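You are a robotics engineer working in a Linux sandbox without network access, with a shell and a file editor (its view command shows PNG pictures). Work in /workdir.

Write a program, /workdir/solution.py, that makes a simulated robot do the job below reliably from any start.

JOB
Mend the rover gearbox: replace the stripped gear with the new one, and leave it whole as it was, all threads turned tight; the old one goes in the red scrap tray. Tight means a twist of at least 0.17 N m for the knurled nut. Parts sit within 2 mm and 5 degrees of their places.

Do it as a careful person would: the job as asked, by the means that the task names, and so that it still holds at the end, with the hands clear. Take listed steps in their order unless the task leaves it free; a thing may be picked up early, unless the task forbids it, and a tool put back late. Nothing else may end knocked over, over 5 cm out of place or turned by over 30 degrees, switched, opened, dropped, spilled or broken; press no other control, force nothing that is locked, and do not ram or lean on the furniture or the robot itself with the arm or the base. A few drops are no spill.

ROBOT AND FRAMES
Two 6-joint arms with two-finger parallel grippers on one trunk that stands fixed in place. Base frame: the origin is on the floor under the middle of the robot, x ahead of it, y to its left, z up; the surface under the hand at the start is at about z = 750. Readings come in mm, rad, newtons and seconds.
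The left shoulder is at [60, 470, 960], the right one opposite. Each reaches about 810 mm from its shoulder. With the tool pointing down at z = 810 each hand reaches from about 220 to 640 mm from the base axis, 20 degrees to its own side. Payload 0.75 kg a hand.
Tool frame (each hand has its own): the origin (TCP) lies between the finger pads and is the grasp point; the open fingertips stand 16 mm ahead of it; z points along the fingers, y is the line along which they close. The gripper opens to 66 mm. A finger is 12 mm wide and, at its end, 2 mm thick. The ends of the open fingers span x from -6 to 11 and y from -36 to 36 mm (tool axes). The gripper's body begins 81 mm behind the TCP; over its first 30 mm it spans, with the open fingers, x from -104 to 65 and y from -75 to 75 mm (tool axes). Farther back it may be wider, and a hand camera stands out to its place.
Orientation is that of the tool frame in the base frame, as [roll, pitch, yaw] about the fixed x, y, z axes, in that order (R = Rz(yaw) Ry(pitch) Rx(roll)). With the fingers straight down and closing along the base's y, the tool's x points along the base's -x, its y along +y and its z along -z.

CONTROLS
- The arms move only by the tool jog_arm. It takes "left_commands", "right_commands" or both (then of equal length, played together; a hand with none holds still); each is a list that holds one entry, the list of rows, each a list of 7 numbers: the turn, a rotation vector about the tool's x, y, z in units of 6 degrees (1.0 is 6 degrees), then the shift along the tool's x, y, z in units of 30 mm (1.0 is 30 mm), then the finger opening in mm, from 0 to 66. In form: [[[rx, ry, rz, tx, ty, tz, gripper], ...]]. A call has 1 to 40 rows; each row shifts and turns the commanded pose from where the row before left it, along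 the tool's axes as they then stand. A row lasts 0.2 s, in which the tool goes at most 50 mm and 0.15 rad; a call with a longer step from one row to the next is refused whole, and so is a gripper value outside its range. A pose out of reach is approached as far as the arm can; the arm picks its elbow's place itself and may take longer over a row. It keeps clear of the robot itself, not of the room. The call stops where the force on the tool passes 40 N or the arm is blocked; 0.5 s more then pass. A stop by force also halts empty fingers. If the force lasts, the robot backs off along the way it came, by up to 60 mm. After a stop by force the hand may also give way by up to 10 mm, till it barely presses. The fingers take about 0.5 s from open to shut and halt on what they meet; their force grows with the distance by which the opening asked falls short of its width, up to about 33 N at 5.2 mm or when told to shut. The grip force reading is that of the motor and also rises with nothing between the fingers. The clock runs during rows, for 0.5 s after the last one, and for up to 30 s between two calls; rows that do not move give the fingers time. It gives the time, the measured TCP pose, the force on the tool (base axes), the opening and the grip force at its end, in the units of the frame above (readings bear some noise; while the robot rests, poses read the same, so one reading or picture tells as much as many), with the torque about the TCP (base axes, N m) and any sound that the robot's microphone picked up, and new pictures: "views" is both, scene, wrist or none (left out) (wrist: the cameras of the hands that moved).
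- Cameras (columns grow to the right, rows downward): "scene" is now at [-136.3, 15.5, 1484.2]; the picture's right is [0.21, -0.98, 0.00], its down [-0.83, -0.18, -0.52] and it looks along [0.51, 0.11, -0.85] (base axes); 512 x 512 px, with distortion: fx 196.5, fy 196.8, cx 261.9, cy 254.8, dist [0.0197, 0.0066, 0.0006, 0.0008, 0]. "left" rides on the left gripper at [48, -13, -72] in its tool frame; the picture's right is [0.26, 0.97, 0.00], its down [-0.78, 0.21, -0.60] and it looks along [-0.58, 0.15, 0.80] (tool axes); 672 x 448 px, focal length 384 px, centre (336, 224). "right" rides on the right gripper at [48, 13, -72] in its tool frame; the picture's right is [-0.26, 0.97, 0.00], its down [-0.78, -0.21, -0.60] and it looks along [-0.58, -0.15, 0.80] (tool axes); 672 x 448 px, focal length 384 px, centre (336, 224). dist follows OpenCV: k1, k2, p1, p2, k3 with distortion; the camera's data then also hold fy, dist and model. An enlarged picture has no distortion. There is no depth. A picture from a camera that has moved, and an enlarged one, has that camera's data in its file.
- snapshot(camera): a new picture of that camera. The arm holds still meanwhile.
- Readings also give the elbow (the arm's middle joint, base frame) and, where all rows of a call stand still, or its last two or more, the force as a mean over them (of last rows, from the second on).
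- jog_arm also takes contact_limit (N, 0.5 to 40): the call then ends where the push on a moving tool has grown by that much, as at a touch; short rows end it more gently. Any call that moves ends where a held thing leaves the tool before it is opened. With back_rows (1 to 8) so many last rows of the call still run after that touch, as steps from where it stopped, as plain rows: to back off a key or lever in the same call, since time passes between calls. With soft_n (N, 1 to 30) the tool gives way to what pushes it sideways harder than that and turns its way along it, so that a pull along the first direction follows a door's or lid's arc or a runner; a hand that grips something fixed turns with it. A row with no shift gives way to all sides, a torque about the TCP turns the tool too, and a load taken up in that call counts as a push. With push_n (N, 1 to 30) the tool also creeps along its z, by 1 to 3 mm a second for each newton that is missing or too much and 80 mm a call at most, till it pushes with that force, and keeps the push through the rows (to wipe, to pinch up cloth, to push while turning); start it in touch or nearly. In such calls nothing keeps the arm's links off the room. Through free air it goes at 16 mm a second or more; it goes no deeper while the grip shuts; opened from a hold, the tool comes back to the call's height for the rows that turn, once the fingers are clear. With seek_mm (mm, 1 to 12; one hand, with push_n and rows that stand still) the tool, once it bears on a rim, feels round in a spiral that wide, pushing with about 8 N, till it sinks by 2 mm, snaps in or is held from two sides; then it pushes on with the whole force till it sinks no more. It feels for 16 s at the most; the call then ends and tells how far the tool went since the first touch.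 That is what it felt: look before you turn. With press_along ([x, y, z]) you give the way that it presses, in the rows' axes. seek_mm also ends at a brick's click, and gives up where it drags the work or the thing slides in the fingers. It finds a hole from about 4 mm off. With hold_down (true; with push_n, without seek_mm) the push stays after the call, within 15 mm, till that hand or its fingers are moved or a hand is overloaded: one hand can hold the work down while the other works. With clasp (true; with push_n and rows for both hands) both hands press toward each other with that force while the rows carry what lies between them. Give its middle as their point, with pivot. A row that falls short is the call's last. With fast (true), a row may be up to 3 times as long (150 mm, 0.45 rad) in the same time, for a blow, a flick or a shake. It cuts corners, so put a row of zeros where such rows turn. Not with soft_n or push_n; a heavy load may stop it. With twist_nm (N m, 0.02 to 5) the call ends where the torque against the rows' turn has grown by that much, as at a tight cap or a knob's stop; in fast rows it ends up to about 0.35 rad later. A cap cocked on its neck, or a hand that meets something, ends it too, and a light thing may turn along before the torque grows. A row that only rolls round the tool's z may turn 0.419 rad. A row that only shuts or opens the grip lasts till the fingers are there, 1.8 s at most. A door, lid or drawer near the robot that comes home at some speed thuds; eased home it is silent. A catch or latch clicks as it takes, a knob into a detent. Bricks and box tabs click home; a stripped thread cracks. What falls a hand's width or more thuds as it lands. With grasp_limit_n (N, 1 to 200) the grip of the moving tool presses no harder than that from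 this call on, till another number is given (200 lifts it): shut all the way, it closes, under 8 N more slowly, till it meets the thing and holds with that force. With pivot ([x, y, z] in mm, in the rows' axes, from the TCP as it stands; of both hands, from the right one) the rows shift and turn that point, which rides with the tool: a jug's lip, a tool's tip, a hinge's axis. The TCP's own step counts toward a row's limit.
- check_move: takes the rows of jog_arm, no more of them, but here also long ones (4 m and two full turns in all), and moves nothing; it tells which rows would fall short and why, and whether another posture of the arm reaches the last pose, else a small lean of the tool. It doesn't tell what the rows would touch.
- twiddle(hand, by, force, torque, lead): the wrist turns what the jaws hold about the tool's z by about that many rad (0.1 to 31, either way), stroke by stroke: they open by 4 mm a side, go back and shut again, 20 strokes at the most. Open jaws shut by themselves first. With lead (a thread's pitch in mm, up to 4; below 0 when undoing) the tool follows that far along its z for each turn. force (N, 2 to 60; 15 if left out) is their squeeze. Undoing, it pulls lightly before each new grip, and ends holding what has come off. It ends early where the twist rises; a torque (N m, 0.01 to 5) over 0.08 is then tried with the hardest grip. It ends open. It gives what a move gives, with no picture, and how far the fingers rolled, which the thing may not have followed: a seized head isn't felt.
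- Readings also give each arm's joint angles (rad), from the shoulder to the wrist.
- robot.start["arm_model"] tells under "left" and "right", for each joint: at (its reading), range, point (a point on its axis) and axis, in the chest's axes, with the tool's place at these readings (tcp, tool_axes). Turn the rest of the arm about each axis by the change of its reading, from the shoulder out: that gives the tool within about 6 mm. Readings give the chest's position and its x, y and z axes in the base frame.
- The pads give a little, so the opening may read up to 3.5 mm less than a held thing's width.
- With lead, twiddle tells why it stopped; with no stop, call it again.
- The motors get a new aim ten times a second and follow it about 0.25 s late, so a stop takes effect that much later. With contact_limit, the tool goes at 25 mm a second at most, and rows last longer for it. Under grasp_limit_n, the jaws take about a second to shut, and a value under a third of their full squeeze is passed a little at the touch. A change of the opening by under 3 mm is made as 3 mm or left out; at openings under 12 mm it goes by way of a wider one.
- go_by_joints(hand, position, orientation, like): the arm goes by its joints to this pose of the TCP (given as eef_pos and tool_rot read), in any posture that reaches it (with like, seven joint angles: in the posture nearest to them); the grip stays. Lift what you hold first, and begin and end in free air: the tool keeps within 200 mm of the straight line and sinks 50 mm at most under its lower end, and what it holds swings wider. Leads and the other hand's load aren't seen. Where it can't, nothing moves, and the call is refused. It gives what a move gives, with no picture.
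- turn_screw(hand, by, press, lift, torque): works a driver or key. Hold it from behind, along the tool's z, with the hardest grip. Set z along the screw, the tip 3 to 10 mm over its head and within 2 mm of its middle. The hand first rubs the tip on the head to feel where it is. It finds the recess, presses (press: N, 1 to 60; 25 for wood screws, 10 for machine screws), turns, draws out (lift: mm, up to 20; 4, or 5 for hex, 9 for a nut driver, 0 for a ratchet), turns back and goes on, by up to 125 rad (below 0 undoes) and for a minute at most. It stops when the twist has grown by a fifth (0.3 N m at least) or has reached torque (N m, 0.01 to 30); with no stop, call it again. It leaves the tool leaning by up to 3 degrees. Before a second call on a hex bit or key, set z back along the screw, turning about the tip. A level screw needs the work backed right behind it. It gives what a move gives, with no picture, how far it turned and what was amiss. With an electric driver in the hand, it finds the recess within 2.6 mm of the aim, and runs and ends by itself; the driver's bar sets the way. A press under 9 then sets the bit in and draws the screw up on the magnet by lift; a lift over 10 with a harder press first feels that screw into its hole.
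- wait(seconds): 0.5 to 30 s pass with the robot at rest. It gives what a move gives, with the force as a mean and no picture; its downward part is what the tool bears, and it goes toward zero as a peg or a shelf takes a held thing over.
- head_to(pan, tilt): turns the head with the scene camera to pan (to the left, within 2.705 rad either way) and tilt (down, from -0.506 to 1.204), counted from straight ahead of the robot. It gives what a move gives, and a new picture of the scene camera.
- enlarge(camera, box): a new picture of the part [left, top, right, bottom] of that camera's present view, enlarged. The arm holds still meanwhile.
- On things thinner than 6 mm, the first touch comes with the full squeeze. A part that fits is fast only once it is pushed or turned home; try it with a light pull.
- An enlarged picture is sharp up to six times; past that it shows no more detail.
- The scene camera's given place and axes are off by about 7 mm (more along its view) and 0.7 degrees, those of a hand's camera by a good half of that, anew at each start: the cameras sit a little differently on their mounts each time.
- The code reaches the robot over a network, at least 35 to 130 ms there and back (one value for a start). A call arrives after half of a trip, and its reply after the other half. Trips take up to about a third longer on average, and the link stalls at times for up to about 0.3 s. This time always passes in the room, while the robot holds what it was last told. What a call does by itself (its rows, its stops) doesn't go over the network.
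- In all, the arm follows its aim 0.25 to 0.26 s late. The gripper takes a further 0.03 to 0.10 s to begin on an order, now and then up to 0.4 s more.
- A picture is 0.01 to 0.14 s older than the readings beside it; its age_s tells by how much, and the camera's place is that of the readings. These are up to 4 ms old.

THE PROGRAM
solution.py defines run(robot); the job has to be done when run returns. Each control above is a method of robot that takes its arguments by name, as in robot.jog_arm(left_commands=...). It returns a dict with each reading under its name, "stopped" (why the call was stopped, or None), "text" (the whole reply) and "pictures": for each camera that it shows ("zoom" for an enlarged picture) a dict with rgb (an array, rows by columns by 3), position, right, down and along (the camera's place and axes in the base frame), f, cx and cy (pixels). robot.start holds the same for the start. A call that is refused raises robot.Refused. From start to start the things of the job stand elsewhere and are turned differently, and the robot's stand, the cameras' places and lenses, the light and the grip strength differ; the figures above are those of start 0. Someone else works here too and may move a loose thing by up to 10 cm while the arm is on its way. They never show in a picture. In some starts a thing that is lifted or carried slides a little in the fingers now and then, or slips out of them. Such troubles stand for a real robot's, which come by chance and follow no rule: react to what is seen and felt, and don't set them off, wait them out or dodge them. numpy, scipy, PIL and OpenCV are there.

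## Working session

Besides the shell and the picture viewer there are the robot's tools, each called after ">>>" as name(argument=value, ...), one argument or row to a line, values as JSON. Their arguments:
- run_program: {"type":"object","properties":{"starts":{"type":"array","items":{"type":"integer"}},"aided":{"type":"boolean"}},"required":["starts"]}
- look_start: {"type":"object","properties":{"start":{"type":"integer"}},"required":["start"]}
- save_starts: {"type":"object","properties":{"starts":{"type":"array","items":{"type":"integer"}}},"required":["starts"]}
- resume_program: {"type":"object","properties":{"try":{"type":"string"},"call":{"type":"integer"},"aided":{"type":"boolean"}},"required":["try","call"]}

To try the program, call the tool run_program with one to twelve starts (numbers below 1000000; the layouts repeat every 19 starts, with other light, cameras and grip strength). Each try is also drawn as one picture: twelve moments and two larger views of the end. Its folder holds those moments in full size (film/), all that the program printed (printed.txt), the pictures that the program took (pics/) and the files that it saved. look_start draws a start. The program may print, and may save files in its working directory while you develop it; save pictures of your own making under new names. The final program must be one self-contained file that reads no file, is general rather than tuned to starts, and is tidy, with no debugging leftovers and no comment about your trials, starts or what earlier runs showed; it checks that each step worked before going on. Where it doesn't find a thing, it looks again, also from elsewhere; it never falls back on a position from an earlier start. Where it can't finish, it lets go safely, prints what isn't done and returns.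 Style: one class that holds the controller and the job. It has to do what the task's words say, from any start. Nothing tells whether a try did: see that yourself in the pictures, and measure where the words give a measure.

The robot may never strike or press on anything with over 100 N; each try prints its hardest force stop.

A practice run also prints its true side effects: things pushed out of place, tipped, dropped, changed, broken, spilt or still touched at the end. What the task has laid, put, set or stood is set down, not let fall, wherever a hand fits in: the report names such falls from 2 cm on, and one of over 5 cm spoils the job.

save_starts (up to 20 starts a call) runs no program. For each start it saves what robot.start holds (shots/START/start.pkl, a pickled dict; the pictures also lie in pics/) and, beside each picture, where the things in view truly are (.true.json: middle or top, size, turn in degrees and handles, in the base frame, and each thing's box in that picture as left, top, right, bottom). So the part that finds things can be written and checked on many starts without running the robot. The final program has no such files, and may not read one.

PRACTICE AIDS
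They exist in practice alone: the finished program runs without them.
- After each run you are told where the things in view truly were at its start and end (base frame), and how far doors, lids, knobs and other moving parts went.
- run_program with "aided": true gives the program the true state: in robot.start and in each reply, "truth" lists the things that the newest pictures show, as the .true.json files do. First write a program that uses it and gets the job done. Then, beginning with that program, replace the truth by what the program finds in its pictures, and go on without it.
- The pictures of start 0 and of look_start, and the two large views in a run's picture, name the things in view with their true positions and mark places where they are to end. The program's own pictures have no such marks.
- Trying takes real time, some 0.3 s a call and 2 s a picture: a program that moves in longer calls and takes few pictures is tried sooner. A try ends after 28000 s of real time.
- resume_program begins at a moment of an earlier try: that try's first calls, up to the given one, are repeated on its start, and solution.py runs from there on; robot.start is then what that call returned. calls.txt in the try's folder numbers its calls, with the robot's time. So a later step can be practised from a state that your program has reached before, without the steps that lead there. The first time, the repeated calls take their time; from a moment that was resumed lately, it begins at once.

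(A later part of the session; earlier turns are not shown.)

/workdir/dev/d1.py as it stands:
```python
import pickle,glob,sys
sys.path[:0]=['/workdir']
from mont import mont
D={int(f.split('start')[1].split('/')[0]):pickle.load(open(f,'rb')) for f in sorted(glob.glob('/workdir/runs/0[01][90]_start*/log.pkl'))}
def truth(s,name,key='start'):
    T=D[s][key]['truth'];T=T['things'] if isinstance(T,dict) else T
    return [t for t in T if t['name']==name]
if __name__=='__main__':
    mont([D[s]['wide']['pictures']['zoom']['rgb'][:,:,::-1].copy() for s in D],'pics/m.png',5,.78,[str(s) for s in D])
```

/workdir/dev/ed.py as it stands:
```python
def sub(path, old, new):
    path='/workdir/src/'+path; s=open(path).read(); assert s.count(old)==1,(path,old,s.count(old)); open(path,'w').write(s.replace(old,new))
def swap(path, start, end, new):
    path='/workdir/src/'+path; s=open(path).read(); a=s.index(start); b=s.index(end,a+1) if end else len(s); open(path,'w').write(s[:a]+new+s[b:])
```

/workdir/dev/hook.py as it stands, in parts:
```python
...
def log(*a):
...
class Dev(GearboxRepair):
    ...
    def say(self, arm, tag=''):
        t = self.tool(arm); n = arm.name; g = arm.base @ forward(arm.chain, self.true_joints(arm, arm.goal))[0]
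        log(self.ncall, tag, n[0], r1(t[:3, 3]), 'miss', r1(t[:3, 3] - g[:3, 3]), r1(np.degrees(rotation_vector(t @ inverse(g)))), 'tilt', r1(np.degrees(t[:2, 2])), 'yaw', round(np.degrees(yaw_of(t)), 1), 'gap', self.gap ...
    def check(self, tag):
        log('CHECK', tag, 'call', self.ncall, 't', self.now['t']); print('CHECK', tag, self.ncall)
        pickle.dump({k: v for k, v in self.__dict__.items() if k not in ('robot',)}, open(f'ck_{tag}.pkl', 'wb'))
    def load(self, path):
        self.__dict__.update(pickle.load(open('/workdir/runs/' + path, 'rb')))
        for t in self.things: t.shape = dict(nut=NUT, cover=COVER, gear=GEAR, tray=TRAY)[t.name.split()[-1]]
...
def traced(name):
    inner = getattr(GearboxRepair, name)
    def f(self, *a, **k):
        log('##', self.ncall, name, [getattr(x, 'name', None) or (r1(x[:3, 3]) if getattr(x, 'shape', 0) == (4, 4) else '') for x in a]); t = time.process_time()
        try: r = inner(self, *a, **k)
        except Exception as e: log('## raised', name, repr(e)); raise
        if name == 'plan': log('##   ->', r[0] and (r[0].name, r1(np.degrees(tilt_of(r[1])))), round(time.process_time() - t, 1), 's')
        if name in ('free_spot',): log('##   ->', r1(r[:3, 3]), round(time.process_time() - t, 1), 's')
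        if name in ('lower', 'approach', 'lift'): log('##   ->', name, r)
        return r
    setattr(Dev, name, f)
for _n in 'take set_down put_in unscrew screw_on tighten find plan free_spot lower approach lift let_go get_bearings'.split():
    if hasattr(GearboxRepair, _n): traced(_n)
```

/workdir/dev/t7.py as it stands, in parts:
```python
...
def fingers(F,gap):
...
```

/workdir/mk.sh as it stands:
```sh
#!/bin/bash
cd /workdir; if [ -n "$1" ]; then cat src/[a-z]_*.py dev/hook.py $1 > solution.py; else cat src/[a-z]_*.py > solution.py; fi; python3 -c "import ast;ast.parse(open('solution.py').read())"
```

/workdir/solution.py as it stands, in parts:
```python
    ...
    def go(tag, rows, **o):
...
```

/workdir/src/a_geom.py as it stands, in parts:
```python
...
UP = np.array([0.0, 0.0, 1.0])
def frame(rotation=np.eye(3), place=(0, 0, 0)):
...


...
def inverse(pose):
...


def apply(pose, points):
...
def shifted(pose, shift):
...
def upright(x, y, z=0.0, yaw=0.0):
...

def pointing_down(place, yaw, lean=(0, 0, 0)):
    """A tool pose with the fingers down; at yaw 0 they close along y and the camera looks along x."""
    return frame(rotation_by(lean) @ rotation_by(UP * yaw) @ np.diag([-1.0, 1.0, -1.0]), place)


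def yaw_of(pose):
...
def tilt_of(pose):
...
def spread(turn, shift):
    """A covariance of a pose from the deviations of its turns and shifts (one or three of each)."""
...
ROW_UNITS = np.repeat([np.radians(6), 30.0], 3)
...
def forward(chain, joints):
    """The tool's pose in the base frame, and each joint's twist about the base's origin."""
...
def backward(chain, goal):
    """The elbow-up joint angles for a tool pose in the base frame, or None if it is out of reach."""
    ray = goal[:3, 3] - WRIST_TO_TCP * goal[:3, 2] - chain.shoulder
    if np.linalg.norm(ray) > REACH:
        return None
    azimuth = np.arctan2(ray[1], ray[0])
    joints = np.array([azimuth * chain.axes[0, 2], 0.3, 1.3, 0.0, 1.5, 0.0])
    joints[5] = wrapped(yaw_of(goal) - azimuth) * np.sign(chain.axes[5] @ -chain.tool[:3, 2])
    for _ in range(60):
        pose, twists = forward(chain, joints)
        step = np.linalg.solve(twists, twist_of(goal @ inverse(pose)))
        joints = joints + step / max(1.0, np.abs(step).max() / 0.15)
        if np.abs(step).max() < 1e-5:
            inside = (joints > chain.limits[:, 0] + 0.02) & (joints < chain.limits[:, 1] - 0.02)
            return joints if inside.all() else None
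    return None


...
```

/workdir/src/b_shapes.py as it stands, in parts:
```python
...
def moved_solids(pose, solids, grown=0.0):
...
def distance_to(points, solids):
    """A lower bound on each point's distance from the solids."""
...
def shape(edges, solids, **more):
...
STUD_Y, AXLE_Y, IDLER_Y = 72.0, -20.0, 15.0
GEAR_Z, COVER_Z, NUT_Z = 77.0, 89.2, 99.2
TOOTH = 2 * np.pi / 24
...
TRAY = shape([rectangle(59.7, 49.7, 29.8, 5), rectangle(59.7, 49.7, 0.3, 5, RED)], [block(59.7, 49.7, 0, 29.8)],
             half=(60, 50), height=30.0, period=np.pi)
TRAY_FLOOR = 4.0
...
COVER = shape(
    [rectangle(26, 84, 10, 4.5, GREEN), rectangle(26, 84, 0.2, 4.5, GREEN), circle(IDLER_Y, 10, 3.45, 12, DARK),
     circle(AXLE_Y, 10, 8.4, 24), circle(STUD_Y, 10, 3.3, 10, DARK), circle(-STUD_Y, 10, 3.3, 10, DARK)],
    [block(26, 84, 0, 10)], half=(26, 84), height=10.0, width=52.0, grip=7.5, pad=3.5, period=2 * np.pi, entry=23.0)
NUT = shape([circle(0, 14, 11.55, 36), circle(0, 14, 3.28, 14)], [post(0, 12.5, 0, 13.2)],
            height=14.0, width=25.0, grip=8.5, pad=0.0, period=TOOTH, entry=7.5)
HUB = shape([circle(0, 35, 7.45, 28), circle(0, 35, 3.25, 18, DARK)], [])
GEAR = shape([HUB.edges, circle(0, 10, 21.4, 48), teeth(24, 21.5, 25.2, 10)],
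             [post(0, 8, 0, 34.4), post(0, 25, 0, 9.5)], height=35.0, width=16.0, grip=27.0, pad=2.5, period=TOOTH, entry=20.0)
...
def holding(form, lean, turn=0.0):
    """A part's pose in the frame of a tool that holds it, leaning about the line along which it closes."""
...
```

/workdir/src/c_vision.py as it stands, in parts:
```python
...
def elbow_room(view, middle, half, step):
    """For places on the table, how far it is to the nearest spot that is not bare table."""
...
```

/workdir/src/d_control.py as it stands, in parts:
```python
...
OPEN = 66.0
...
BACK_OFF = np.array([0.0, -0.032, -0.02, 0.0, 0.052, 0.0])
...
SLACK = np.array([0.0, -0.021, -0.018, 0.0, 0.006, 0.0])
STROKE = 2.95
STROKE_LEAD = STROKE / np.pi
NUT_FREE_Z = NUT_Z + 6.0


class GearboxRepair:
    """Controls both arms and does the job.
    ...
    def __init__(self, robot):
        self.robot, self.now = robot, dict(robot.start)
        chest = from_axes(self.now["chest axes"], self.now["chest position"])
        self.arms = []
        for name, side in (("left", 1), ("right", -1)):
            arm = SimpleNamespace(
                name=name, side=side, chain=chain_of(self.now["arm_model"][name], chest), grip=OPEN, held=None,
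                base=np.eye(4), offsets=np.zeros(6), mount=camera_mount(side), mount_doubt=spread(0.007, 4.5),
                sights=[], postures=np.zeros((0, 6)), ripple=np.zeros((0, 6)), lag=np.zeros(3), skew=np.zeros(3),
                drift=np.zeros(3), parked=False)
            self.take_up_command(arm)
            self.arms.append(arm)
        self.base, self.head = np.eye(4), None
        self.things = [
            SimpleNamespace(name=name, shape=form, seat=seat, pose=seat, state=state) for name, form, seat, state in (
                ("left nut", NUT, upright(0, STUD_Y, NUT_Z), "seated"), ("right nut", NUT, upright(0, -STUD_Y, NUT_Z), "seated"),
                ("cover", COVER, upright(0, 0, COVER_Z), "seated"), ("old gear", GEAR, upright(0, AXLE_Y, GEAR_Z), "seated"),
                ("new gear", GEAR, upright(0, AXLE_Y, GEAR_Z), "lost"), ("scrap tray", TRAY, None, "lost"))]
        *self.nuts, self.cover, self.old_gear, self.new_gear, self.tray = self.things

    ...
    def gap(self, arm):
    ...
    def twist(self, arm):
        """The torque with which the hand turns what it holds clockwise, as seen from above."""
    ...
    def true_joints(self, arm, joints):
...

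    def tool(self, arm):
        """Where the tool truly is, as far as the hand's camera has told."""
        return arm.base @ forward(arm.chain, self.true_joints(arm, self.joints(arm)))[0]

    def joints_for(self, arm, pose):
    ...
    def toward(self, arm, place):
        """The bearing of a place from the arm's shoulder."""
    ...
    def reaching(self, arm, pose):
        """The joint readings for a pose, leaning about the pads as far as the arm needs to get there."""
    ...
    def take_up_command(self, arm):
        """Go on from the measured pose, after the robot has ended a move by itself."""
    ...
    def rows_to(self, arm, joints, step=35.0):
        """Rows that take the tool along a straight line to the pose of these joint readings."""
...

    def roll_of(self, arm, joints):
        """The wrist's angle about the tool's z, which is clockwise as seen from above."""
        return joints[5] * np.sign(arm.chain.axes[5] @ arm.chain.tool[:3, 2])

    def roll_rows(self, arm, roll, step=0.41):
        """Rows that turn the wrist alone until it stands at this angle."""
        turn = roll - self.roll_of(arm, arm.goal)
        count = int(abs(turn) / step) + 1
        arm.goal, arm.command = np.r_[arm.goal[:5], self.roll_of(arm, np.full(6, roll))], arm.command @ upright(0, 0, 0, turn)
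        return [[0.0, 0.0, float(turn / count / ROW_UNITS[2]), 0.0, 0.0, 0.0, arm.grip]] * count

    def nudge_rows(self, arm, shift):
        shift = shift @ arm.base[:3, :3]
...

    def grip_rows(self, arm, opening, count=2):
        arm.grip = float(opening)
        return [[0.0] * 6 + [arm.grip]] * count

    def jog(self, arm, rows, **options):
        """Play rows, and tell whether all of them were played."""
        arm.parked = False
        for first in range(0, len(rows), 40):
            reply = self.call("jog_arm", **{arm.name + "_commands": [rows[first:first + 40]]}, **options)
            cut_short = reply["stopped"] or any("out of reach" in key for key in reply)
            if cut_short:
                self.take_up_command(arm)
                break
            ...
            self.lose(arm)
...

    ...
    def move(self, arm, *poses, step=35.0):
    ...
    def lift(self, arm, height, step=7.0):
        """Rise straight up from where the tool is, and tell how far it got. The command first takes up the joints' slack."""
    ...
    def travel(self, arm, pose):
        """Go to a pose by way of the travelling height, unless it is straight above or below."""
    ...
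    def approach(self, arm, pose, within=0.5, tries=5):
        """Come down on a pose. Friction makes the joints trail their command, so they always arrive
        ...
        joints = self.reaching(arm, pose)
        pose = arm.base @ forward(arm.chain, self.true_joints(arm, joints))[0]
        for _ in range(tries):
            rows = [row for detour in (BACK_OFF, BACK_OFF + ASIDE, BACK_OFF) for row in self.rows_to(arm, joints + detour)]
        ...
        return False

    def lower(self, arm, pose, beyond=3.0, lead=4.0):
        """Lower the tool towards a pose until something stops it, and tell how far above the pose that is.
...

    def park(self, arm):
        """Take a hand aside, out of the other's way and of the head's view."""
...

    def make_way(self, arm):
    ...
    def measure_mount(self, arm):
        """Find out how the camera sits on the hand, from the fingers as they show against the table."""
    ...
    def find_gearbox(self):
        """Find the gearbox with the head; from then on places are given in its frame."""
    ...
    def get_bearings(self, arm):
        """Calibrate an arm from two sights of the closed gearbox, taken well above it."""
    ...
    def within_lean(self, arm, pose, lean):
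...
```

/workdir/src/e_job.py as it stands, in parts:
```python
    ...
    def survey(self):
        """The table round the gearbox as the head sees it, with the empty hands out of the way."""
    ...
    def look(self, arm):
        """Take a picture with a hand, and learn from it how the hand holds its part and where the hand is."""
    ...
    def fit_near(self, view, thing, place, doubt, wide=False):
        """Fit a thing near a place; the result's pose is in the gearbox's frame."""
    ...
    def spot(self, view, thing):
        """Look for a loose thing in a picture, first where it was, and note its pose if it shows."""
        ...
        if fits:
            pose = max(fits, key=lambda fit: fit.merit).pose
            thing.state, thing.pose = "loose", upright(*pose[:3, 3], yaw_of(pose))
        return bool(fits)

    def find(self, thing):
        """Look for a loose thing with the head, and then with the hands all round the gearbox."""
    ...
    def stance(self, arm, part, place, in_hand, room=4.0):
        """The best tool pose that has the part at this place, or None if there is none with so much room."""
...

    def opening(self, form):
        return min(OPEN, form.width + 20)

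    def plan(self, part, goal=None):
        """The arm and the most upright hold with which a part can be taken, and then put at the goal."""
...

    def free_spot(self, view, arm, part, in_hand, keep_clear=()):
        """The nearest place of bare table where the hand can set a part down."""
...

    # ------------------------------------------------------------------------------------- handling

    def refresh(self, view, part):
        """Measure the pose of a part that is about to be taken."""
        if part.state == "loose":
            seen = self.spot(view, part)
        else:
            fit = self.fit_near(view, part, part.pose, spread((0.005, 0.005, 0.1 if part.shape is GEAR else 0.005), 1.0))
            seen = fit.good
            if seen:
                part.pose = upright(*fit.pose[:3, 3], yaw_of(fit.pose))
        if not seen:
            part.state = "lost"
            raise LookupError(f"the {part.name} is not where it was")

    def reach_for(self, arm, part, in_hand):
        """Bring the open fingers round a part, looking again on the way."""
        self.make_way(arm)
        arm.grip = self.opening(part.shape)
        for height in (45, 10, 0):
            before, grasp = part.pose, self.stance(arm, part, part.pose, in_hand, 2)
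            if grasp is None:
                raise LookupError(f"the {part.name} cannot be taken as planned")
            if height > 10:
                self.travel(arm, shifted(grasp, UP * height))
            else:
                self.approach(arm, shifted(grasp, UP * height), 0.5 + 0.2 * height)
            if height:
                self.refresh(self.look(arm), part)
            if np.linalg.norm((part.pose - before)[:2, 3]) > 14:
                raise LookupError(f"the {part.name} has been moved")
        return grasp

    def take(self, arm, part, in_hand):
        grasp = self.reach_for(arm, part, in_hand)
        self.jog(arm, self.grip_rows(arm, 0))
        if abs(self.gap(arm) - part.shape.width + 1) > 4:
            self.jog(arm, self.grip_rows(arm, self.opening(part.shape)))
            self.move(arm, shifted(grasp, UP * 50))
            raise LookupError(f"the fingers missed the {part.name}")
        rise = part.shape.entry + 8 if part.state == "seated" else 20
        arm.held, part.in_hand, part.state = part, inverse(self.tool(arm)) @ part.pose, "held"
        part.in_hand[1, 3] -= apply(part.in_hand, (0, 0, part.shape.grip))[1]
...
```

View /workdir/pics/m.png

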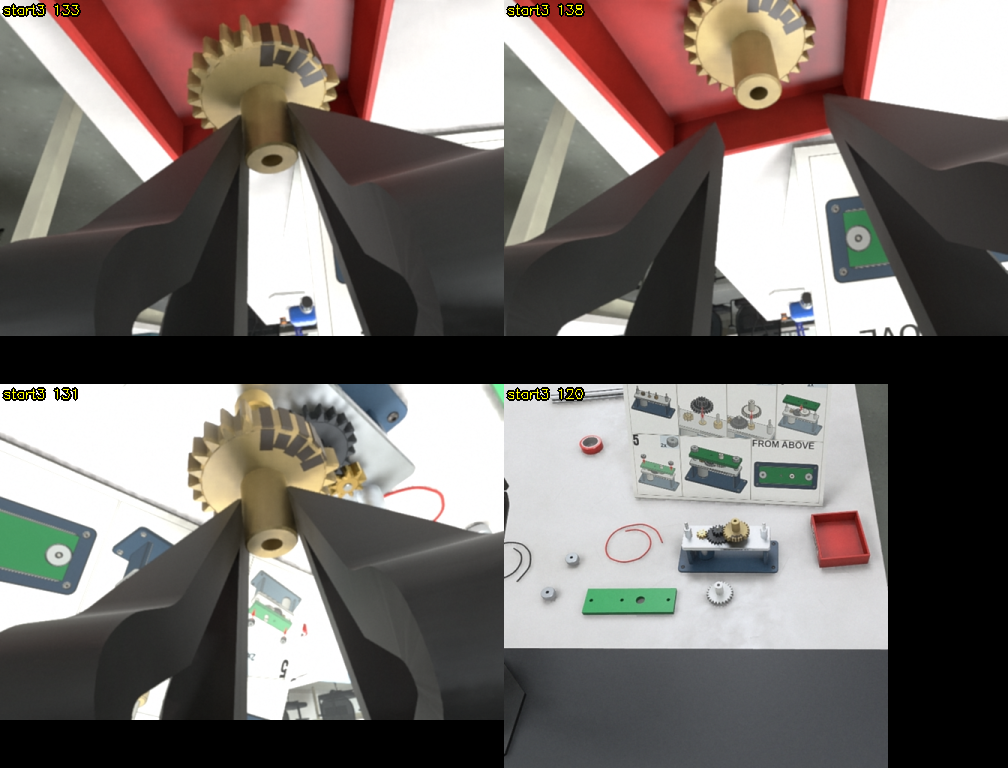

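```bash
cd /workdir && cp -r src src_old2 && cd dev && python3 - <<'EOF'
from ed import *
sub('a_geom.py', '''            inside = (joints > chain.limits[:, 0] + 0.02) & (joints < chain.limits[:, 1] - 0.02)
            return joints if inside.all() else None
''', '''            return joints
''')
sub('a_geom.py', '''def pointing_down(''', '''def turned_about(point, angle):
    """The motion that turns about the line along z through a point."""
    return frame(place=point) @ upright(0, 0, 0, angle) @ frame(place=np.negative(point))


def pointing_down(''')
sub('b_shapes.py', 'grip=8.5, pad=0.0, period=TOOTH, entry=7.5)', 'grip=8.5, pad=3.0, period=TOOTH, entry=7.5)')
sub('d_control.py', '''STROKE = 2.95
STROKE_LEAD = STROKE / np.pi
NUT_FREE_Z = NUT_Z + 6.0
''', '''STROKE = 2.9
THREAD = 6 * 2 * np.pi
TIGHT = 0.17
''')
sub('d_control.py', '''skew=np.zeros(3),
                drift=np.zeros(3), parked=False)''', '''skew=np.zeros(3),
                parked=False)''')
sub('d_control.py', '''    def tool(self, arm):
        """Where the tool truly is, as far as the hand's camera has told."""
        return arm.base @ forward(arm.chain, self.true_joints(arm, self.joints(arm)))[0]
''', '''    def tool(self, arm, joints=None):
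        """Where the tool truly is at these joint readings, or now, as far as the hand's camera has told."""
        return arm.base @ forward(arm.chain, self.true_joints(arm, self.joints(arm) if joints is None else joints))[0]
''')
sub('d_control.py', '''        pose = arm.base @ forward(arm.chain, self.true_joints(arm, joints))[0]
        for _ in range(tries):''', '''        pose = self.tool(arm, joints)
        for _ in range(tries):''')
swap('d_control.py', '    def roll_of(', '    def grip_rows(', '''    def roll_of(self, arm, joints):
        """The wrist's angle about the tool's z, which is clockwise as seen from above."""
        return joints[5] * np.sign(arm.chain.axes[5] @ arm.chain.tool[:3, 2])

    def roll_rows(self, arm, roll, step=0.41, pivot=(0, 0, 0)):
        """Rows that turn the tool about its z, or a line beside it, until the wrist stands at this angle."""
        turn = roll - self.roll_of(arm, arm.goal)
        count = int(abs(turn) / step) + 1
        arm.goal, arm.command = np.r_[arm.goal[:5], self.roll_of(arm, np.full(6, roll))], arm.command @ turned_about(pivot, turn)
        return [[0.0, 0.0, float(turn / count / ROW_UNITS[2]), 0.0, 0.0, 0.0, arm.grip]] * count

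''')
sub('d_control.py', '''    def jog(self, arm, rows, **options):''', '''    def release_rows(self, arm, form):
        """Rows that ease off any push and then open the fingers."""
        return self.rows_to(arm, self.joints(arm) + SLACK / 2) + self.grip_rows(arm, self.opening(form))

    def opening(self, form):
        return min(OPEN, form.width + 20)

    def jog(self, arm, rows, **options):''')
sub('d_control.py', '''    def park(self, arm):''', '''    def feel_for_hole(self, arm):
        """Let the robot search in a spiral until the held part slips over its pin."""
        down = {"press_along": (-UP @ self.tool(arm)[:3, :3]).tolist()}
        if self.jog(arm, self.grip_rows(arm, 0, 3), push_n=8, seek_mm=4, **down):
            # The spiral has left the command somewhere unknown. A stop on contact brings it back to the tool.
            self.take_up_command(arm)
            self.jog(arm, [[0.0] * 3 + [0.06 * each for each in down["press_along"]] + [0.0]] * 6, contact_limit=1)

    def park(self, arm):''')
sub('e_job.py', '''    def opening(self, form):
        return min(OPEN, form.width + 20)

''', '')
sub('e_job.py', '''            pose = max(fits, key=lambda fit: fit.merit).pose
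            thing.state, thing.pose = "loose", upright(*pose[:3, 3], yaw_of(pose))
''', '''            pose, eye = max(fits, key=lambda fit: fit.merit).pose, view.camera[:3, 3]
            place = pose[:3, 3] if eye[2] < 500 else eye + (pose[:3, 3] - eye) * eye[2] / (eye[2] - pose[2, 3])
            thing.state, thing.pose = "loose", upright(*place, yaw_of(pose))
''')
swap('e_job.py', '    def plan(self', '    def free_spot(', '''    def plan(self, part, places, arms=None, most_lean=0.56):
        """The arm and the most upright hold with which a part can be held at each of these places."""
        for lean in np.arange(0, most_lean, 0.025):
            for arm in arms or self.arms:
                for turn in (-np.pi / 2 * arm.side, np.pi / 2 * arm.side) if part is self.cover else (0,):
                    in_hand = holding(part.shape, lean, turn)
                    if len(arm.sights) > 1 and all(self.stance(arm, part, place, in_hand) is not None for place in places):
                        return arm, in_hand
        return None, None

''')
swap('e_job.py', '    def free_spot(', '    # ------------------------------------------------------------------------------------- handling', '''    def free_spot(self, view, arm, part, in_hand, keep_clear=(), suits=lambda place: True):
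        """The nearest place of bare table where the hand can set a part down."""
        room, places = elbow_room(view, (-40, 50), 340, 4.0)
        for pose, form in [(thing.pose, thing.shape) for thing in self.things if thing.state == "loose" and thing is not part] + list(keep_clear):
            room = np.minimum(room, distance_to(places.reshape(-1, 3), moved_solids(pose, form.solids)).reshape(room.shape) - 10)
        if part is self.cover:
            room = cv2.erode(room, np.ones((1, 35)), borderValue=0) - 4
        places, room = places[::3, ::3].reshape(-1, 3), room[::3, ::3].ravel()
        cost = np.hypot(places[:, 0] + 90, places[:, 1] - 150 * arm.side) + 15 * np.maximum(0, 52 - room)
        for k in np.argsort(cost):
            if room[k] > 32 and places[k, 0] < 60:
                place = upright(*places[k])
                if self.stance(arm, part, place, in_hand, 10) is not None and suits(place):
                    return place
        raise RuntimeError(f"there is no room on the table for the {part.name}")

''')
swap('e_job.py', '    def refresh(', None, '''    def refresh(self, view, part):
        """Measure the pose of a part that is about to be taken, or has just been let go."""
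        if part.state == "loose":
            seen = self.spot(view, part)
        else:
            tilt, rise = (0.005, 1.0) if part.state == "seated" else (0.02, 2.5)
            fit = self.fit_near(view, part, part.pose, spread((tilt, tilt, 0.1 if part.shape is GEAR else 0.01), (1, 1, rise)))
            seen = fit.good
            if seen:
                part.pose = fit.pose
        if not seen:
            part.state = "lost"
            raise LookupError(f"the {part.name} is not where it was")

    def reach_for(self, arm, part, in_hand):
        """Bring the open fingers round a part, looking again on the way."""
        self.make_way(arm)
        arm.grip = self.opening(part.shape)
        for height in (45, 10, 0):
            before, grasp = part.pose, self.stance(arm, part, upright(*part.pose[:3, 3], yaw_of(part.pose)), in_hand, 2)
            if grasp is None:
                raise LookupError(f"the {part.name} cannot be taken as planned")
            if height > 10:
                self.travel(arm, shifted(grasp, UP * height))
            else:
                self.approach(arm, shifted(grasp, UP * height), 0.6 + 0.2 * height)
            if height:
                self.refresh(self.look(arm), part)
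            if np.linalg.norm((part.pose - before)[:2, 3]) > 14:
                raise LookupError(f"the {part.name} has been moved")

    def shut_on(self, arm, part):
        """Shut the fingers, check that the part is between them, and note how it lies there."""
        self.jog(arm, self.grip_rows(arm, 0))
        if abs(self.gap(arm) - part.shape.width + 1) > 4:
            self.jog(arm, self.release_rows(arm, part.shape))
            self.lift(arm, 50, 15)
            raise LookupError(f"the fingers missed the {part.name}")
        part.in_hand = inverse(self.tool(arm)) @ part.pose
        part.in_hand[1, 3] -= apply(part.in_hand, (0, 0, part.shape.grip))[1]

    def take(self, arm, part, in_hand):
        self.reach_for(arm, part, in_hand)
        self.shut_on(arm, part)
        rise = 20 if part.state == "loose" else part.shape.entry + 8
        arm.held, part.state = part, "held"
        self.lift(arm, rise)
        self.look(arm)

    def fetch(self, part, goal, arms=None, most_lean=0.56):
        """Take a part so that it can be put at the goal, by way of another place on the table if need be."""
        arm, in_hand = self.plan(part, [part.pose, goal], arms, most_lean)
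        if arm is None:
            self.put_aside(part, lambda place: self.plan(part, [place, goal], arms, most_lean)[0] is not None)
            raise LookupError(f"the {part.name} has to be taken anew")
        self.take(arm, part, in_hand)
        return arm

    def let_go(self, arm, state):
        """Open the fingers, rise clear of the part and see how it has come to rest."""
        part, pose = arm.held, self.tool(arm) @ arm.held.in_hand
        arm.held, part.state, part.pose = None, state, upright(*pose[:3, 3], yaw_of(pose))
        self.jog(arm, self.release_rows(arm, part.shape))
        self.lift(arm, 35, 15)
        self.refresh(self.look(arm), part)

    def carry(self, arm, place, height):
        """Bring the held part to this height over a place, and take a picture from there."""
        self.travel(arm, shifted(self.placing(arm, place), UP * height))
        return self.look(arm)

    def placing(self, arm, place):
        """The tool pose that has the held part at a place."""
        part = arm.held
        if part.shape is NUT and place is part.seat:
            pose = self.over_stud(arm, part, NUT_Z + 6, -STROKE)
            return shifted(pose, (place - pose @ part.in_hand)[:3, 3])
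        pose = self.stance(arm, part, place, part.in_hand, 0)
        if pose is None:
            raise LookupError(f"the {part.name} has turned in the fingers")
        return pose

    def set_down(self, arm, place):
        self.carry(arm, place, 40)
        pose = self.placing(arm, place)
        self.approach(arm, shifted(pose, UP * 13), 3)
        self.lower(arm, pose, 14)
        self.let_go(arm, "loose")

    def line_up(self, arm):
        """Bring the held part just above its pins, and return the tool pose that would seat it."""
        part = arm.held
        self.carry(arm, part.seat, part.shape.entry + 25)
        self.approach(arm, shifted(self.placing(arm, part.seat), UP * (part.shape.entry + 5)), 1.5)
        self.look(arm)
        pose = self.placing(arm, part.seat)
        self.approach(arm, shifted(pose, UP * (part.shape.entry + 4)), 0.5)
        return pose

    def slide_home(self, arm, pose):
        """Work the held gear or cover down over its pins, and tell whether it got to its seat."""
        part = arm.held
        left = self.lower(arm, pose)
        if left > part.shape.entry - 4:
            self.feel_for_hole(arm)
            pose = shifted(pose, (self.tool(arm) - pose)[:3, 3] * (1, 1, 0))
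            left = self.lower(arm, pose)
        for swing in np.array([1, 2, 2, 3]) * (0.02 if part is self.cover else 0.1):
            if not 3 < left < part.shape.entry - 2:
                break
            self.move(arm, *[turned_about((0, AXLE_Y, 0), turn) @ shifted(pose, UP * (left - 2))
                             for turn in swing * np.array([0.5, 1, 0.5, 0, -0.5, -1, -0.5, 0])])
            left = self.lower(arm, pose)
        return left < 5

    # ------------------------------------------------------------------------------------- the nuts

    def over_stud(self, arm, nut, height, roll):
        """The tool pose that holds a nut at this height on its stud, with the wrist at this angle
        and the fingertips clear of the cover. It leans as far as a whole stroke needs."""
        place = np.r_[nut.seat[:2, 3], max(height, NUT_Z + 1.5)]
        joints = self.reaching(arm, upright(*place + UP * 4, self.toward(arm, place)) @ inverse(holding(NUT, 0)))
        return shifted(self.tool(arm, joints), -UP * 4) @ turned_about((NUT.pad, 0, 0), roll - self.roll_of(arm, joints))

    def nut_arm(self, nut):
        """The arm that stands most upright over a nut's stud."""
        arms = [arm for arm in self.arms if len(arm.sights) > 1 and self.within_lean(arm, shifted(nut.seat, UP * 25), 0.3)]
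        if not arms:
            raise RuntimeError(f"neither hand reaches the {nut.name}")
        return min(arms, key=lambda arm: round(tilt_of(self.over_stud(arm, nut, NUT_Z, 0)), 3))

    def grip_nut(self, arm, nut, roll):
        """Take a fresh grip on a nut that is on its stud, with the wrist at this angle."""
        self.make_way(arm)
        if np.linalg.norm((self.tool(arm) - nut.seat)[:2, 3]) > 12:
            arm.grip = self.opening(NUT)
            self.travel(arm, shifted(self.over_stud(arm, nut, NUT_Z, 0), UP * 35))
            self.refresh(self.look(arm), nut)
        clear = self.reaching(arm, self.over_stud(arm, nut, nut.pose[2, 3], 0)) + BACK_OFF
        self.jog(arm, self.release_rows(arm, NUT) + self.rows_to(arm, np.r_[clear[:5], arm.goal[5]]) + self.roll_rows(arm, roll))
        for _ in range(3):
            self.approach(arm, self.over_stud(arm, nut, nut.pose[2, 3], roll), 1.2, 3)
            self.refresh(self.look(arm), nut)
            if np.linalg.norm((self.tool(arm) - self.over_stud(arm, nut, nut.pose[2, 3], roll))[:3, 3]) < 2.2:
                break
        seen = (nut.pose[2, 3] - NUT_Z) * 2 * np.pi
        nut.undone = np.clip(nut.undone, seen - 7, seen + 7)
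        self.shut_on(arm, nut)

    def turn_nut(self, arm, nut, roll, step=0.41, **options):
        """Turn the gripped nut about its own axis until the wrist stands at this angle."""
        pivot, before = apply(nut.in_hand, (0, 0, NUT.grip)), self.roll_of(arm, self.joints(arm))
        done = self.jog(arm, self.roll_rows(arm, min(roll, STROKE), step, pivot), pivot=pivot.tolist(), **options)
        nut.undone -= self.roll_of(arm, self.joints(arm)) - before
        nut.pose = shifted(nut.seat, UP * np.clip(nut.undone, 0, THREAD) / (2 * np.pi))
        return done

    def comes_off(self, arm, nut):
        """Pull lightly at the gripped nut, and keep it in the hand if it follows."""
        arm.held = nut
        if self.lift(arm, 10, 4) < 4.5:
            arm.held, nut.state = None, "on pins"
            return False
        nut.state = "held"
        self.lift(arm, 15)
        return True

    def unscrew(self, arm, nut):
        """Undo a nut in strokes, and end with it in the hand."""
        nut.state = "on pins"
        for _ in range(14):
            self.grip_nut(arm, nut, STROKE)
            self.turn_nut(arm, nut, -STROKE)
            if nut.undone > THREAD + 1.5 and self.comes_off(arm, nut):
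                self.jog(arm, self.roll_rows(arm, 0))
                self.look(arm)
                return
        raise RuntimeError(f"the {nut.name} does not come off")

    def start_thread(self, arm, nut):
        """Set the held nut on its stud and turn it under a light push until the thread holds it."""
        for _ in range(4):
            if tilt_of(nut.in_hand) > 0.12:
                raise LookupError(f"the {nut.name} has turned in the fingers")
            self.lower(arm, shifted(self.line_up(arm), UP * 6), 2)
            nut.undone = THREAD
            self.turn_nut(arm, nut, 0, 0.25)
            self.turn_nut(arm, nut, STROKE)
            if not self.comes_off(arm, nut):
                return
        raise LookupError(f"the thread of the {nut.name} does not catch")

    def run_down(self, arm, nut):
        """Turn a nut down in quick strokes while it is surely free, then slowly until it is tight."""
        drag = []
        for _ in range(12):
            self.grip_nut(arm, nut, -STROKE)
            if nut.undone > 1.5 and self.turn_nut(arm, nut, nut.undone - 1.3 - STROKE, twist_nm=0.2):
                drag.append(self.twist(arm))
            if self.tighten(arm, nut, np.median(drag + [0.06])):
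                self.jog(arm, self.release_rows(arm, NUT))
                self.lift(arm, 30, 15)
                return
        raise RuntimeError(f"the {nut.name} does not get tight")

    def tighten(self, arm, nut, drag):
        """Use the rest of a stroke to tighten a nut, with a margin for the noise of the reading, and tell
        whether that was enough. Drag is what the twist reads while the nut runs free."""
        while self.roll_of(arm, arm.goal) < STROKE - 0.05 and not self.turn_nut(arm, nut, STROKE, 0.06, twist_nm=0.1):
            twists = []
            while self.roll_of(arm, arm.goal) < STROKE and len(twists) < 20 and (len(twists) < 4 or max(twists) > 0.08):
                self.turn_nut(arm, nut, self.roll_of(arm, arm.goal) + 0.03)
                twists.append(self.twist(arm) - drag)
                if twists[-1] > TIGHT + 0.1:
                    return True
            if sum(twist > TIGHT + 0.03 for twist in twists) > 2:
                return True
        return False

    # ------------------------------------------------------------------------------------ the steps

    def get_ready(self):
        for arm in self.arms:
            self.measure_mount(arm)
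        for arm in self.arms:
            self.park(arm)
        self.find_gearbox()
        for arm in self.arms[::-1]:
            self.get_bearings(arm)
        self.find(self.tray)
        self.find(self.new_gear)

    def put_aside(self, part, suits=lambda place: True):
        """Lay a part on a free place of the table, from wherever it is."""
        view, arm = self.survey(), next((arm for arm in self.arms if arm.held is part), None)
        if arm:
            self.set_down(arm, self.free_spot(view, arm, part, part.in_hand))
        elif part.shape is NUT and part.state != "loose":
            arm, for_cover = self.nut_arm(part), []
            if self.cover.state == "seated":
                hand, in_hand = self.plan(self.cover, [self.cover.pose])
                for_cover = [(self.free_spot(view, hand, self.cover, in_hand), COVER)]
            place = self.free_spot(view, arm, part, holding(NUT, 0), for_cover)
            self.unscrew(arm, part)
            self.set_down(arm, place)
        else:
            arm, in_hand = self.plan(part, [part.pose])
            if arm is None:
                raise RuntimeError(f"neither hand reaches the {part.name}")
            place = self.free_spot(view, arm, part, in_hand, suits=suits)
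            self.take(arm, part, in_hand)
            self.set_down(arm, place)

    def take_off(self, part):
        if part.state != "loose":
            self.put_aside(part)

    def in_tray(self, gear):
        return gear.state == "loose" and (np.abs((inverse(self.tray.pose) @ gear.pose)[:2, 3]) < np.subtract(TRAY.half, 15)).all()

    def scrap(self, gear):
        self.find(self.tray)
        if gear.state == "seated":
            arm = self.fetch(gear, shifted(self.tray.pose, UP * TRAY_FLOOR))
            self.new_gear.seat = upright(0, AXLE_Y, GEAR_Z, yaw_of(gear.pose))
        else:
            arm = self.fetch(gear, shifted(self.tray.pose, UP * TRAY_FLOOR))
        if not self.spot(self.carry(arm, shifted(self.tray.pose, UP * TRAY_FLOOR), 80), self.tray):
            self.carry(arm, gear.seat, 70)
            self.find(self.tray)
        self.set_down(arm, shifted(self.tray.pose, UP * TRAY_FLOOR))
        if not self.in_tray(gear):
            raise LookupError("the old gear is not in the tray")

    def put_in(self, part):
        """Fit the new gear or the cover."""
        arm = self.fetch(part, part.seat)
        for _ in range(4):
            pose = self.line_up(arm)
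            if self.slide_home(arm, pose):
                self.let_go(arm, "on pins")
                return self.check_seat(part)
            self.lift(arm, pose[2, 3] + part.shape.entry + 10 - self.tool(arm)[2, 3])
        raise LookupError(f"the {part.name} does not go in")

    def screw_on(self, nut):
        arm = self.nut_arm(nut)
        if nut.state == "loose":
            self.fetch(nut, nut.pose, [arm], 0.06)
            self.start_thread(arm, nut)
        self.run_down(arm, nut)
        self.refresh(self.look(arm), nut)
        if nut.pose[2, 3] > NUT_Z + 1.5:
            self.unscrew(arm, nut)
            raise LookupError(f"the {nut.name} jammed on its thread")
        self.check_seat(nut)

    def check_seat(self, part):
        if abs(part.pose[2, 3] - part.seat[2, 3]) > 2.5 or tilt_of(part.pose) > 0.06:
            raise LookupError(f"the {part.name} does not sit right")
        part.state, part.pose = "seated", part.seat

    def persist(self, step, part):
        """Do a step, and begin it again whenever its part turns out to be elsewhere."""
        for _ in range(8):
            try:
                if part.state == "held":
                    self.put_aside(part)
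                if part.state == "lost":
                    self.find(part)
                return step(part)
            except LookupError as trouble:
                print(f"Trying again: {trouble}.")
        raise RuntimeError(f"the {part.name} could not be handled")

    def mend(self):
        steps = ([(self.take_off, part) for part in (*self.nuts, self.cover)] + [(self.scrap, self.old_gear)]
                 + [(self.put_in, part) for part in (self.new_gear, self.cover)] + [(self.screw_on, nut) for nut in self.nuts])
        self.get_ready()
        for step, part in steps:
            self.persist(step, part)
        for arm in self.arms:
            self.park(arm)
''')
sub('e_job.py', '''        if gear.state == "seated":
            arm = self.fetch(gear, shifted(self.tray.pose, UP * TRAY_FLOOR))
            self.new_gear.seat = upright(0, AXLE_Y, GEAR_Z, yaw_of(gear.pose))
        else:
            arm = self.fetch(gear, shifted(self.tray.pose, UP * TRAY_FLOOR))
''', '''        arm = self.fetch(gear, shifted(self.tray.pose, UP * TRAY_FLOOR))
''')
sub('e_job.py', '''        rise = 20 if part.state == "loose" else part.shape.entry + 8
''', '''        rise = 20 if part.state == "loose" else part.shape.entry + 8
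        if part is self.old_gear and part.state == "seated":
            self.new_gear.seat = upright(0, AXLE_Y, GEAR_Z, yaw_of(part.pose))
''')
sub('d_control.py', 'SimpleNamespace(name=name, shape=form, seat=seat, pose=seat, state=state) for name, form, seat, state in (', 'SimpleNamespace(name=name, shape=form, seat=seat, pose=seat, state=state, undone=0.0) for name, form, seat, state in (')
EOF
cd /workdir && python3 - <<'EOF'
s=open('dev/hook.py').read()
s=s.replace("'take set_down put_in unscrew screw_on tighten find plan free_spot lower approach lift let_go get_bearings'","'take set_down put_in unscrew screw_on tighten find plan free_spot lower approach lift let_go get_bearings slide_home feel_for_hole start_thread comes_off scrap put_aside grip_nut'")
s=s.replace("if name in ('lower', 'approach', 'lift'):","if name in ('lower', 'approach', 'lift', 'slide_home', 'tighten', 'comes_off'):")
s=s.replace("except Exception as e: log('## raised', name, repr(e)); raise","except Exception as e:\n            log('## raised', name, repr(e))\n            if type(e) not in (LookupError, RuntimeError): log(traceback.format_exc())\n            raise")
s=s.replace("    def load(self, path):","""    def persist(self, step, part):
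        self.check(step.__name__ + '_' + part.name.replace(' ', '_')); return GearboxRepair.persist(self, step, part)
    def load(self, path):""")
s=s.replace("; print('CHECK', tag, self.ncall)","")
s=s.replace("'gap', self.gap(arm),","'roll', round(self.roll_of(arm, self.joints(arm)), 2), 'gap', self.gap(arm),")
open('dev/hook.py','w').write(s)
EOF
sed -i "s/log('##', self.ncall, name,/log('##', self.ncall, name,/; s/^    setattr(Dev, name, f)/    f.__name__ = name; setattr(Dev, name, f)/" dev/hook.py
cat > dev/e6.py <<'EOF'
def run(robot):
    j = Dev(robot)
    try: j.mend(); log('DONE', j.now['t']); print('DONE')
    except Exception: log(traceback.format_exc()); print(traceback.format_exc()[-200:])
EOF
./mk.sh dev/e6.py; cat dev/fake.py | head -50
```

```text
# dry check of planning on saved head pictures
from lib import *
from d1 import *
for s in D:
    j=GearboxRepair(SimpleNamespace(start=D[s]['start']))
    c=truth(s,'gearbox cover','near')[0]['centre'];j.base=inverse(upright(c[0],c[1],750))
    for a in j.arms:a.base=j.base;a.sights=[0,0]
    v=view_of(D[s]['wide']['pictures']['zoom']);v.camera=j.base@v.camera
    t0=time.time();o=[j.spot(v,j.tray),j.spot(v,j.new_gear)]
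    if not o[1]: j.new_gear.pose=upright(66,71);j.new_gear.state='loose'
    try:
        ca,ch=j.plan(j.cover);cs=j.free_spot(v,ca,j.cover,ch);o+=[ca.name[0],round(np.degrees(tilt_of(ch))),cs[:2,3].round()]
        for nut in j.nuts:
            a=j.nut_arm(nut);nut.pose=j.free_spot(v,a,nut,holding(NUT,0),[(cs,COVER)]);nut.state='loose';o+=[a.name[0],nut.pose[:2,3].round()]
        j.cover.pose=j.free_spot(v,ca,j.cover,ch);j.cover.state='loose';o+=[j.cover.pose[:2,3].round()]
        for p,g in ((j.old_gear,shifted(j.tray.pose,UP*4)),(j.new_gear,j.new_gear.seat)):
            a,h=j.plan(p,g);o+=[a and (a.name[0],round(np.degrees(tilt_of(h))),round(np.degrees(yaw_of(j.stance(a,p,p.pose,h)))))]
    except RuntimeError as e:o.append(e)
    print(s%19,*o,round(time.time()-t0,1))
```

```bash
cd /workdir/dev && python3 - <<'EOF'
from ed import *
swap('e_job.py', '    def fetch(', '    def let_go(', '''    def fetch(self, part, goals, arms=None, most_lean=0.56):
        """Take a part so that it can be put at the goals, by way of another place on the table if need be."""
        arm, in_hand = self.plan(part, [part.pose, *goals], arms, most_lean)
        if arm is None:
            self.put_aside(part, lambda place: self.plan(part, [place, *goals], arms, most_lean)[0] is not None)
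            raise LookupError(f"the {part.name} has to be taken anew")
        self.take(arm, part, in_hand)
        return arm

''')
sub('e_job.py','self.fetch(gear, shifted(self.tray.pose, UP * TRAY_FLOOR))','self.fetch(gear, [shifted(self.tray.pose, UP * TRAY_FLOOR)])')
sub('e_job.py','self.fetch(part, part.seat)','self.fetch(part, [part.seat])')
sub('e_job.py','self.fetch(nut, nut.pose, [arm], 0.06)','self.fetch(nut, [], [arm], 0.06)')
EOF
sed -i 's/j.plan(j.cover);/j.plan(j.cover,[j.cover.pose]);/; s/a,h=j.plan(p,g)/a,h=j.plan(p,[p.pose,g])/; s/o+=\[a.name\[0\],nut.pose\[:2,3\].round()\]/o+=[a.name[0],round(np.degrees(tilt_of(j.over_stud(a,nut,NUT_Z,STROKE))),1),round(j.roll_of(a,j.reaching(a,j.over_stud(a,nut,NUT_Z,-STROKE))),2),nut.pose[:2,3].round()]/' fake.py; python3 fake.py; cd ..; ./mk.sh dev/e6.py
```

```text
0 True True l 0 [-116.  154.] l 0.0 -2.9 [-104.   10.] l 0.0 -2.9 [-32. 286.] [-116.  166.] ('l', 0, -45) ('r', 20, 45) 4.4
1 True True l 0 [-80. 214.] l 0.0 -2.9 [ 16. 322.] l 0.0 -2.9 [-104.   70.] [-80. 214.] ('r', 0, -45) ('r', 0, 5) 5.6
2 True True l 4 [-116.  226.] l 0.0 -2.9 [-164.   10.] r 4.6 -2.9 [-152. -110.] [-116.  226.] ('r', 17, 45) ('l', 7, -36) 4.5
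3 True True l 0 [-116.  166.] l 0.0 -2.9 [-32. 286.] l 0.0 -2.9 [-140.  -62.] [-116.  166.] ('r', 20, 60) ('l', 0, -20) 3.4
4 True True l 0 [-92. 202.] l 0.0 -2.9 [  4. 310.] l 0.0 -2.9 [-104.   70.] [-80. 214.] ('r', 0, -45) ('l', 0, -21) 3.4
5 True True l 0 [-80. 202.] l 0.0 -2.9 [ 16. 310.] l 0.0 -2.9 [-104.  -26.] [-80. 202.] ('r', 0, -45) ('l', 0, 1) 5.0
6 True False l 0 [-116.  154.] l 0.0 -2.9 [-104.   -2.] l 0.0 -2.9 [-128.  -74.] [-116.  154.] ('l', 17, -45) ('l', 0, 180) 4.4
7 True True l 0 [-80. 214.] l 0.0 -2.9 [-164.  154.] l 5.3 -2.9 [-164.  226.] [-80. 214.] ('l', 10, -45) ('l', 0, -89) 3.4
8 True True l 0 [-68. 214.] l 0.0 -2.9 [ 28. 322.] l 0.0 -2.9 [ -92. -122.] [-68. 214.] ('r', 0, -45) ('l', 0, -24) 5.5
9 True True l 0 [-128.  106.] l 0.0 -2.9 [-44. 154.] l 0.0 -2.9 [-152. -134.] [-128.  106.] ('l', 9, -30) ('l', 0, -173) 3.9
10 True True l 4 [-116.  166.] l 0.0 -2.9 [-92. 322.] r 4.6 -2.9 [-140.  -86.] [-116.  166.] ('r', 17, 45) ('l', 7, -58) 3.6
11 True True l 0 [-116.  154.] l 0.0 -2.9 [-140. -110.] l 0.0 -2.9 [-152.   10.] [-116.  154.] ('r', 20, 60) ('l', 0, -11) 3.5
12 True True l 0 [-140.  154.] l 0.0 -2.9 [-44. 286.] r 0.0 -2.9 [-104. -122.] [-140.  154.] ('r', 9, 60) ('l', 0, -48) 3.4
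13 True True l 0 [-116.  154.] l 0.0 -2.9 [-32. 286.] l 0.0 -2.9 [ 52. 310.] [-116.  154.] ('l', 17, -45) ('l', 0, -94) 3.4
14 True True l 0 [-152.  178.] l 0.0 -2.9 [-68. 154.] l 0.0 -2.9 [-68. 274.] [-152.  178.] ('l', 6, -45) ('l', 0, -15) 3.5
15 True True l 0 [-116.  154.] l 0.0 -2.9 [-20. 298.] l 5.3 -2.9 [-152.   10.] [-116.  154.] ('l', 26, -45) ('l', 0, -8) 4.4
16 True True l 0 [-80. 202.] l 0.0 -2.9 [-128.  -38.] l 0.0 -2.9 [-128. -122.] [-80. 202.] ('l', 20, -45) ('l', 0, -27) 5.0
17 True True l 0 [-92. 226.] l 0.0 -2.9 [  4. 334.] r 0.0 -2.9 [-104.  -98.] [-92. 226.] ('r', 0, 60) ('l', 0, -3) 3.6
18 True True l 4 [-116.  154.] l 0.0 -2.9 [-104.   -2.] r 4.6 -2.9 [-104. -134.] [-116.  154.] ('r', 17, 45) ('r', 17, 38) 3.9
```

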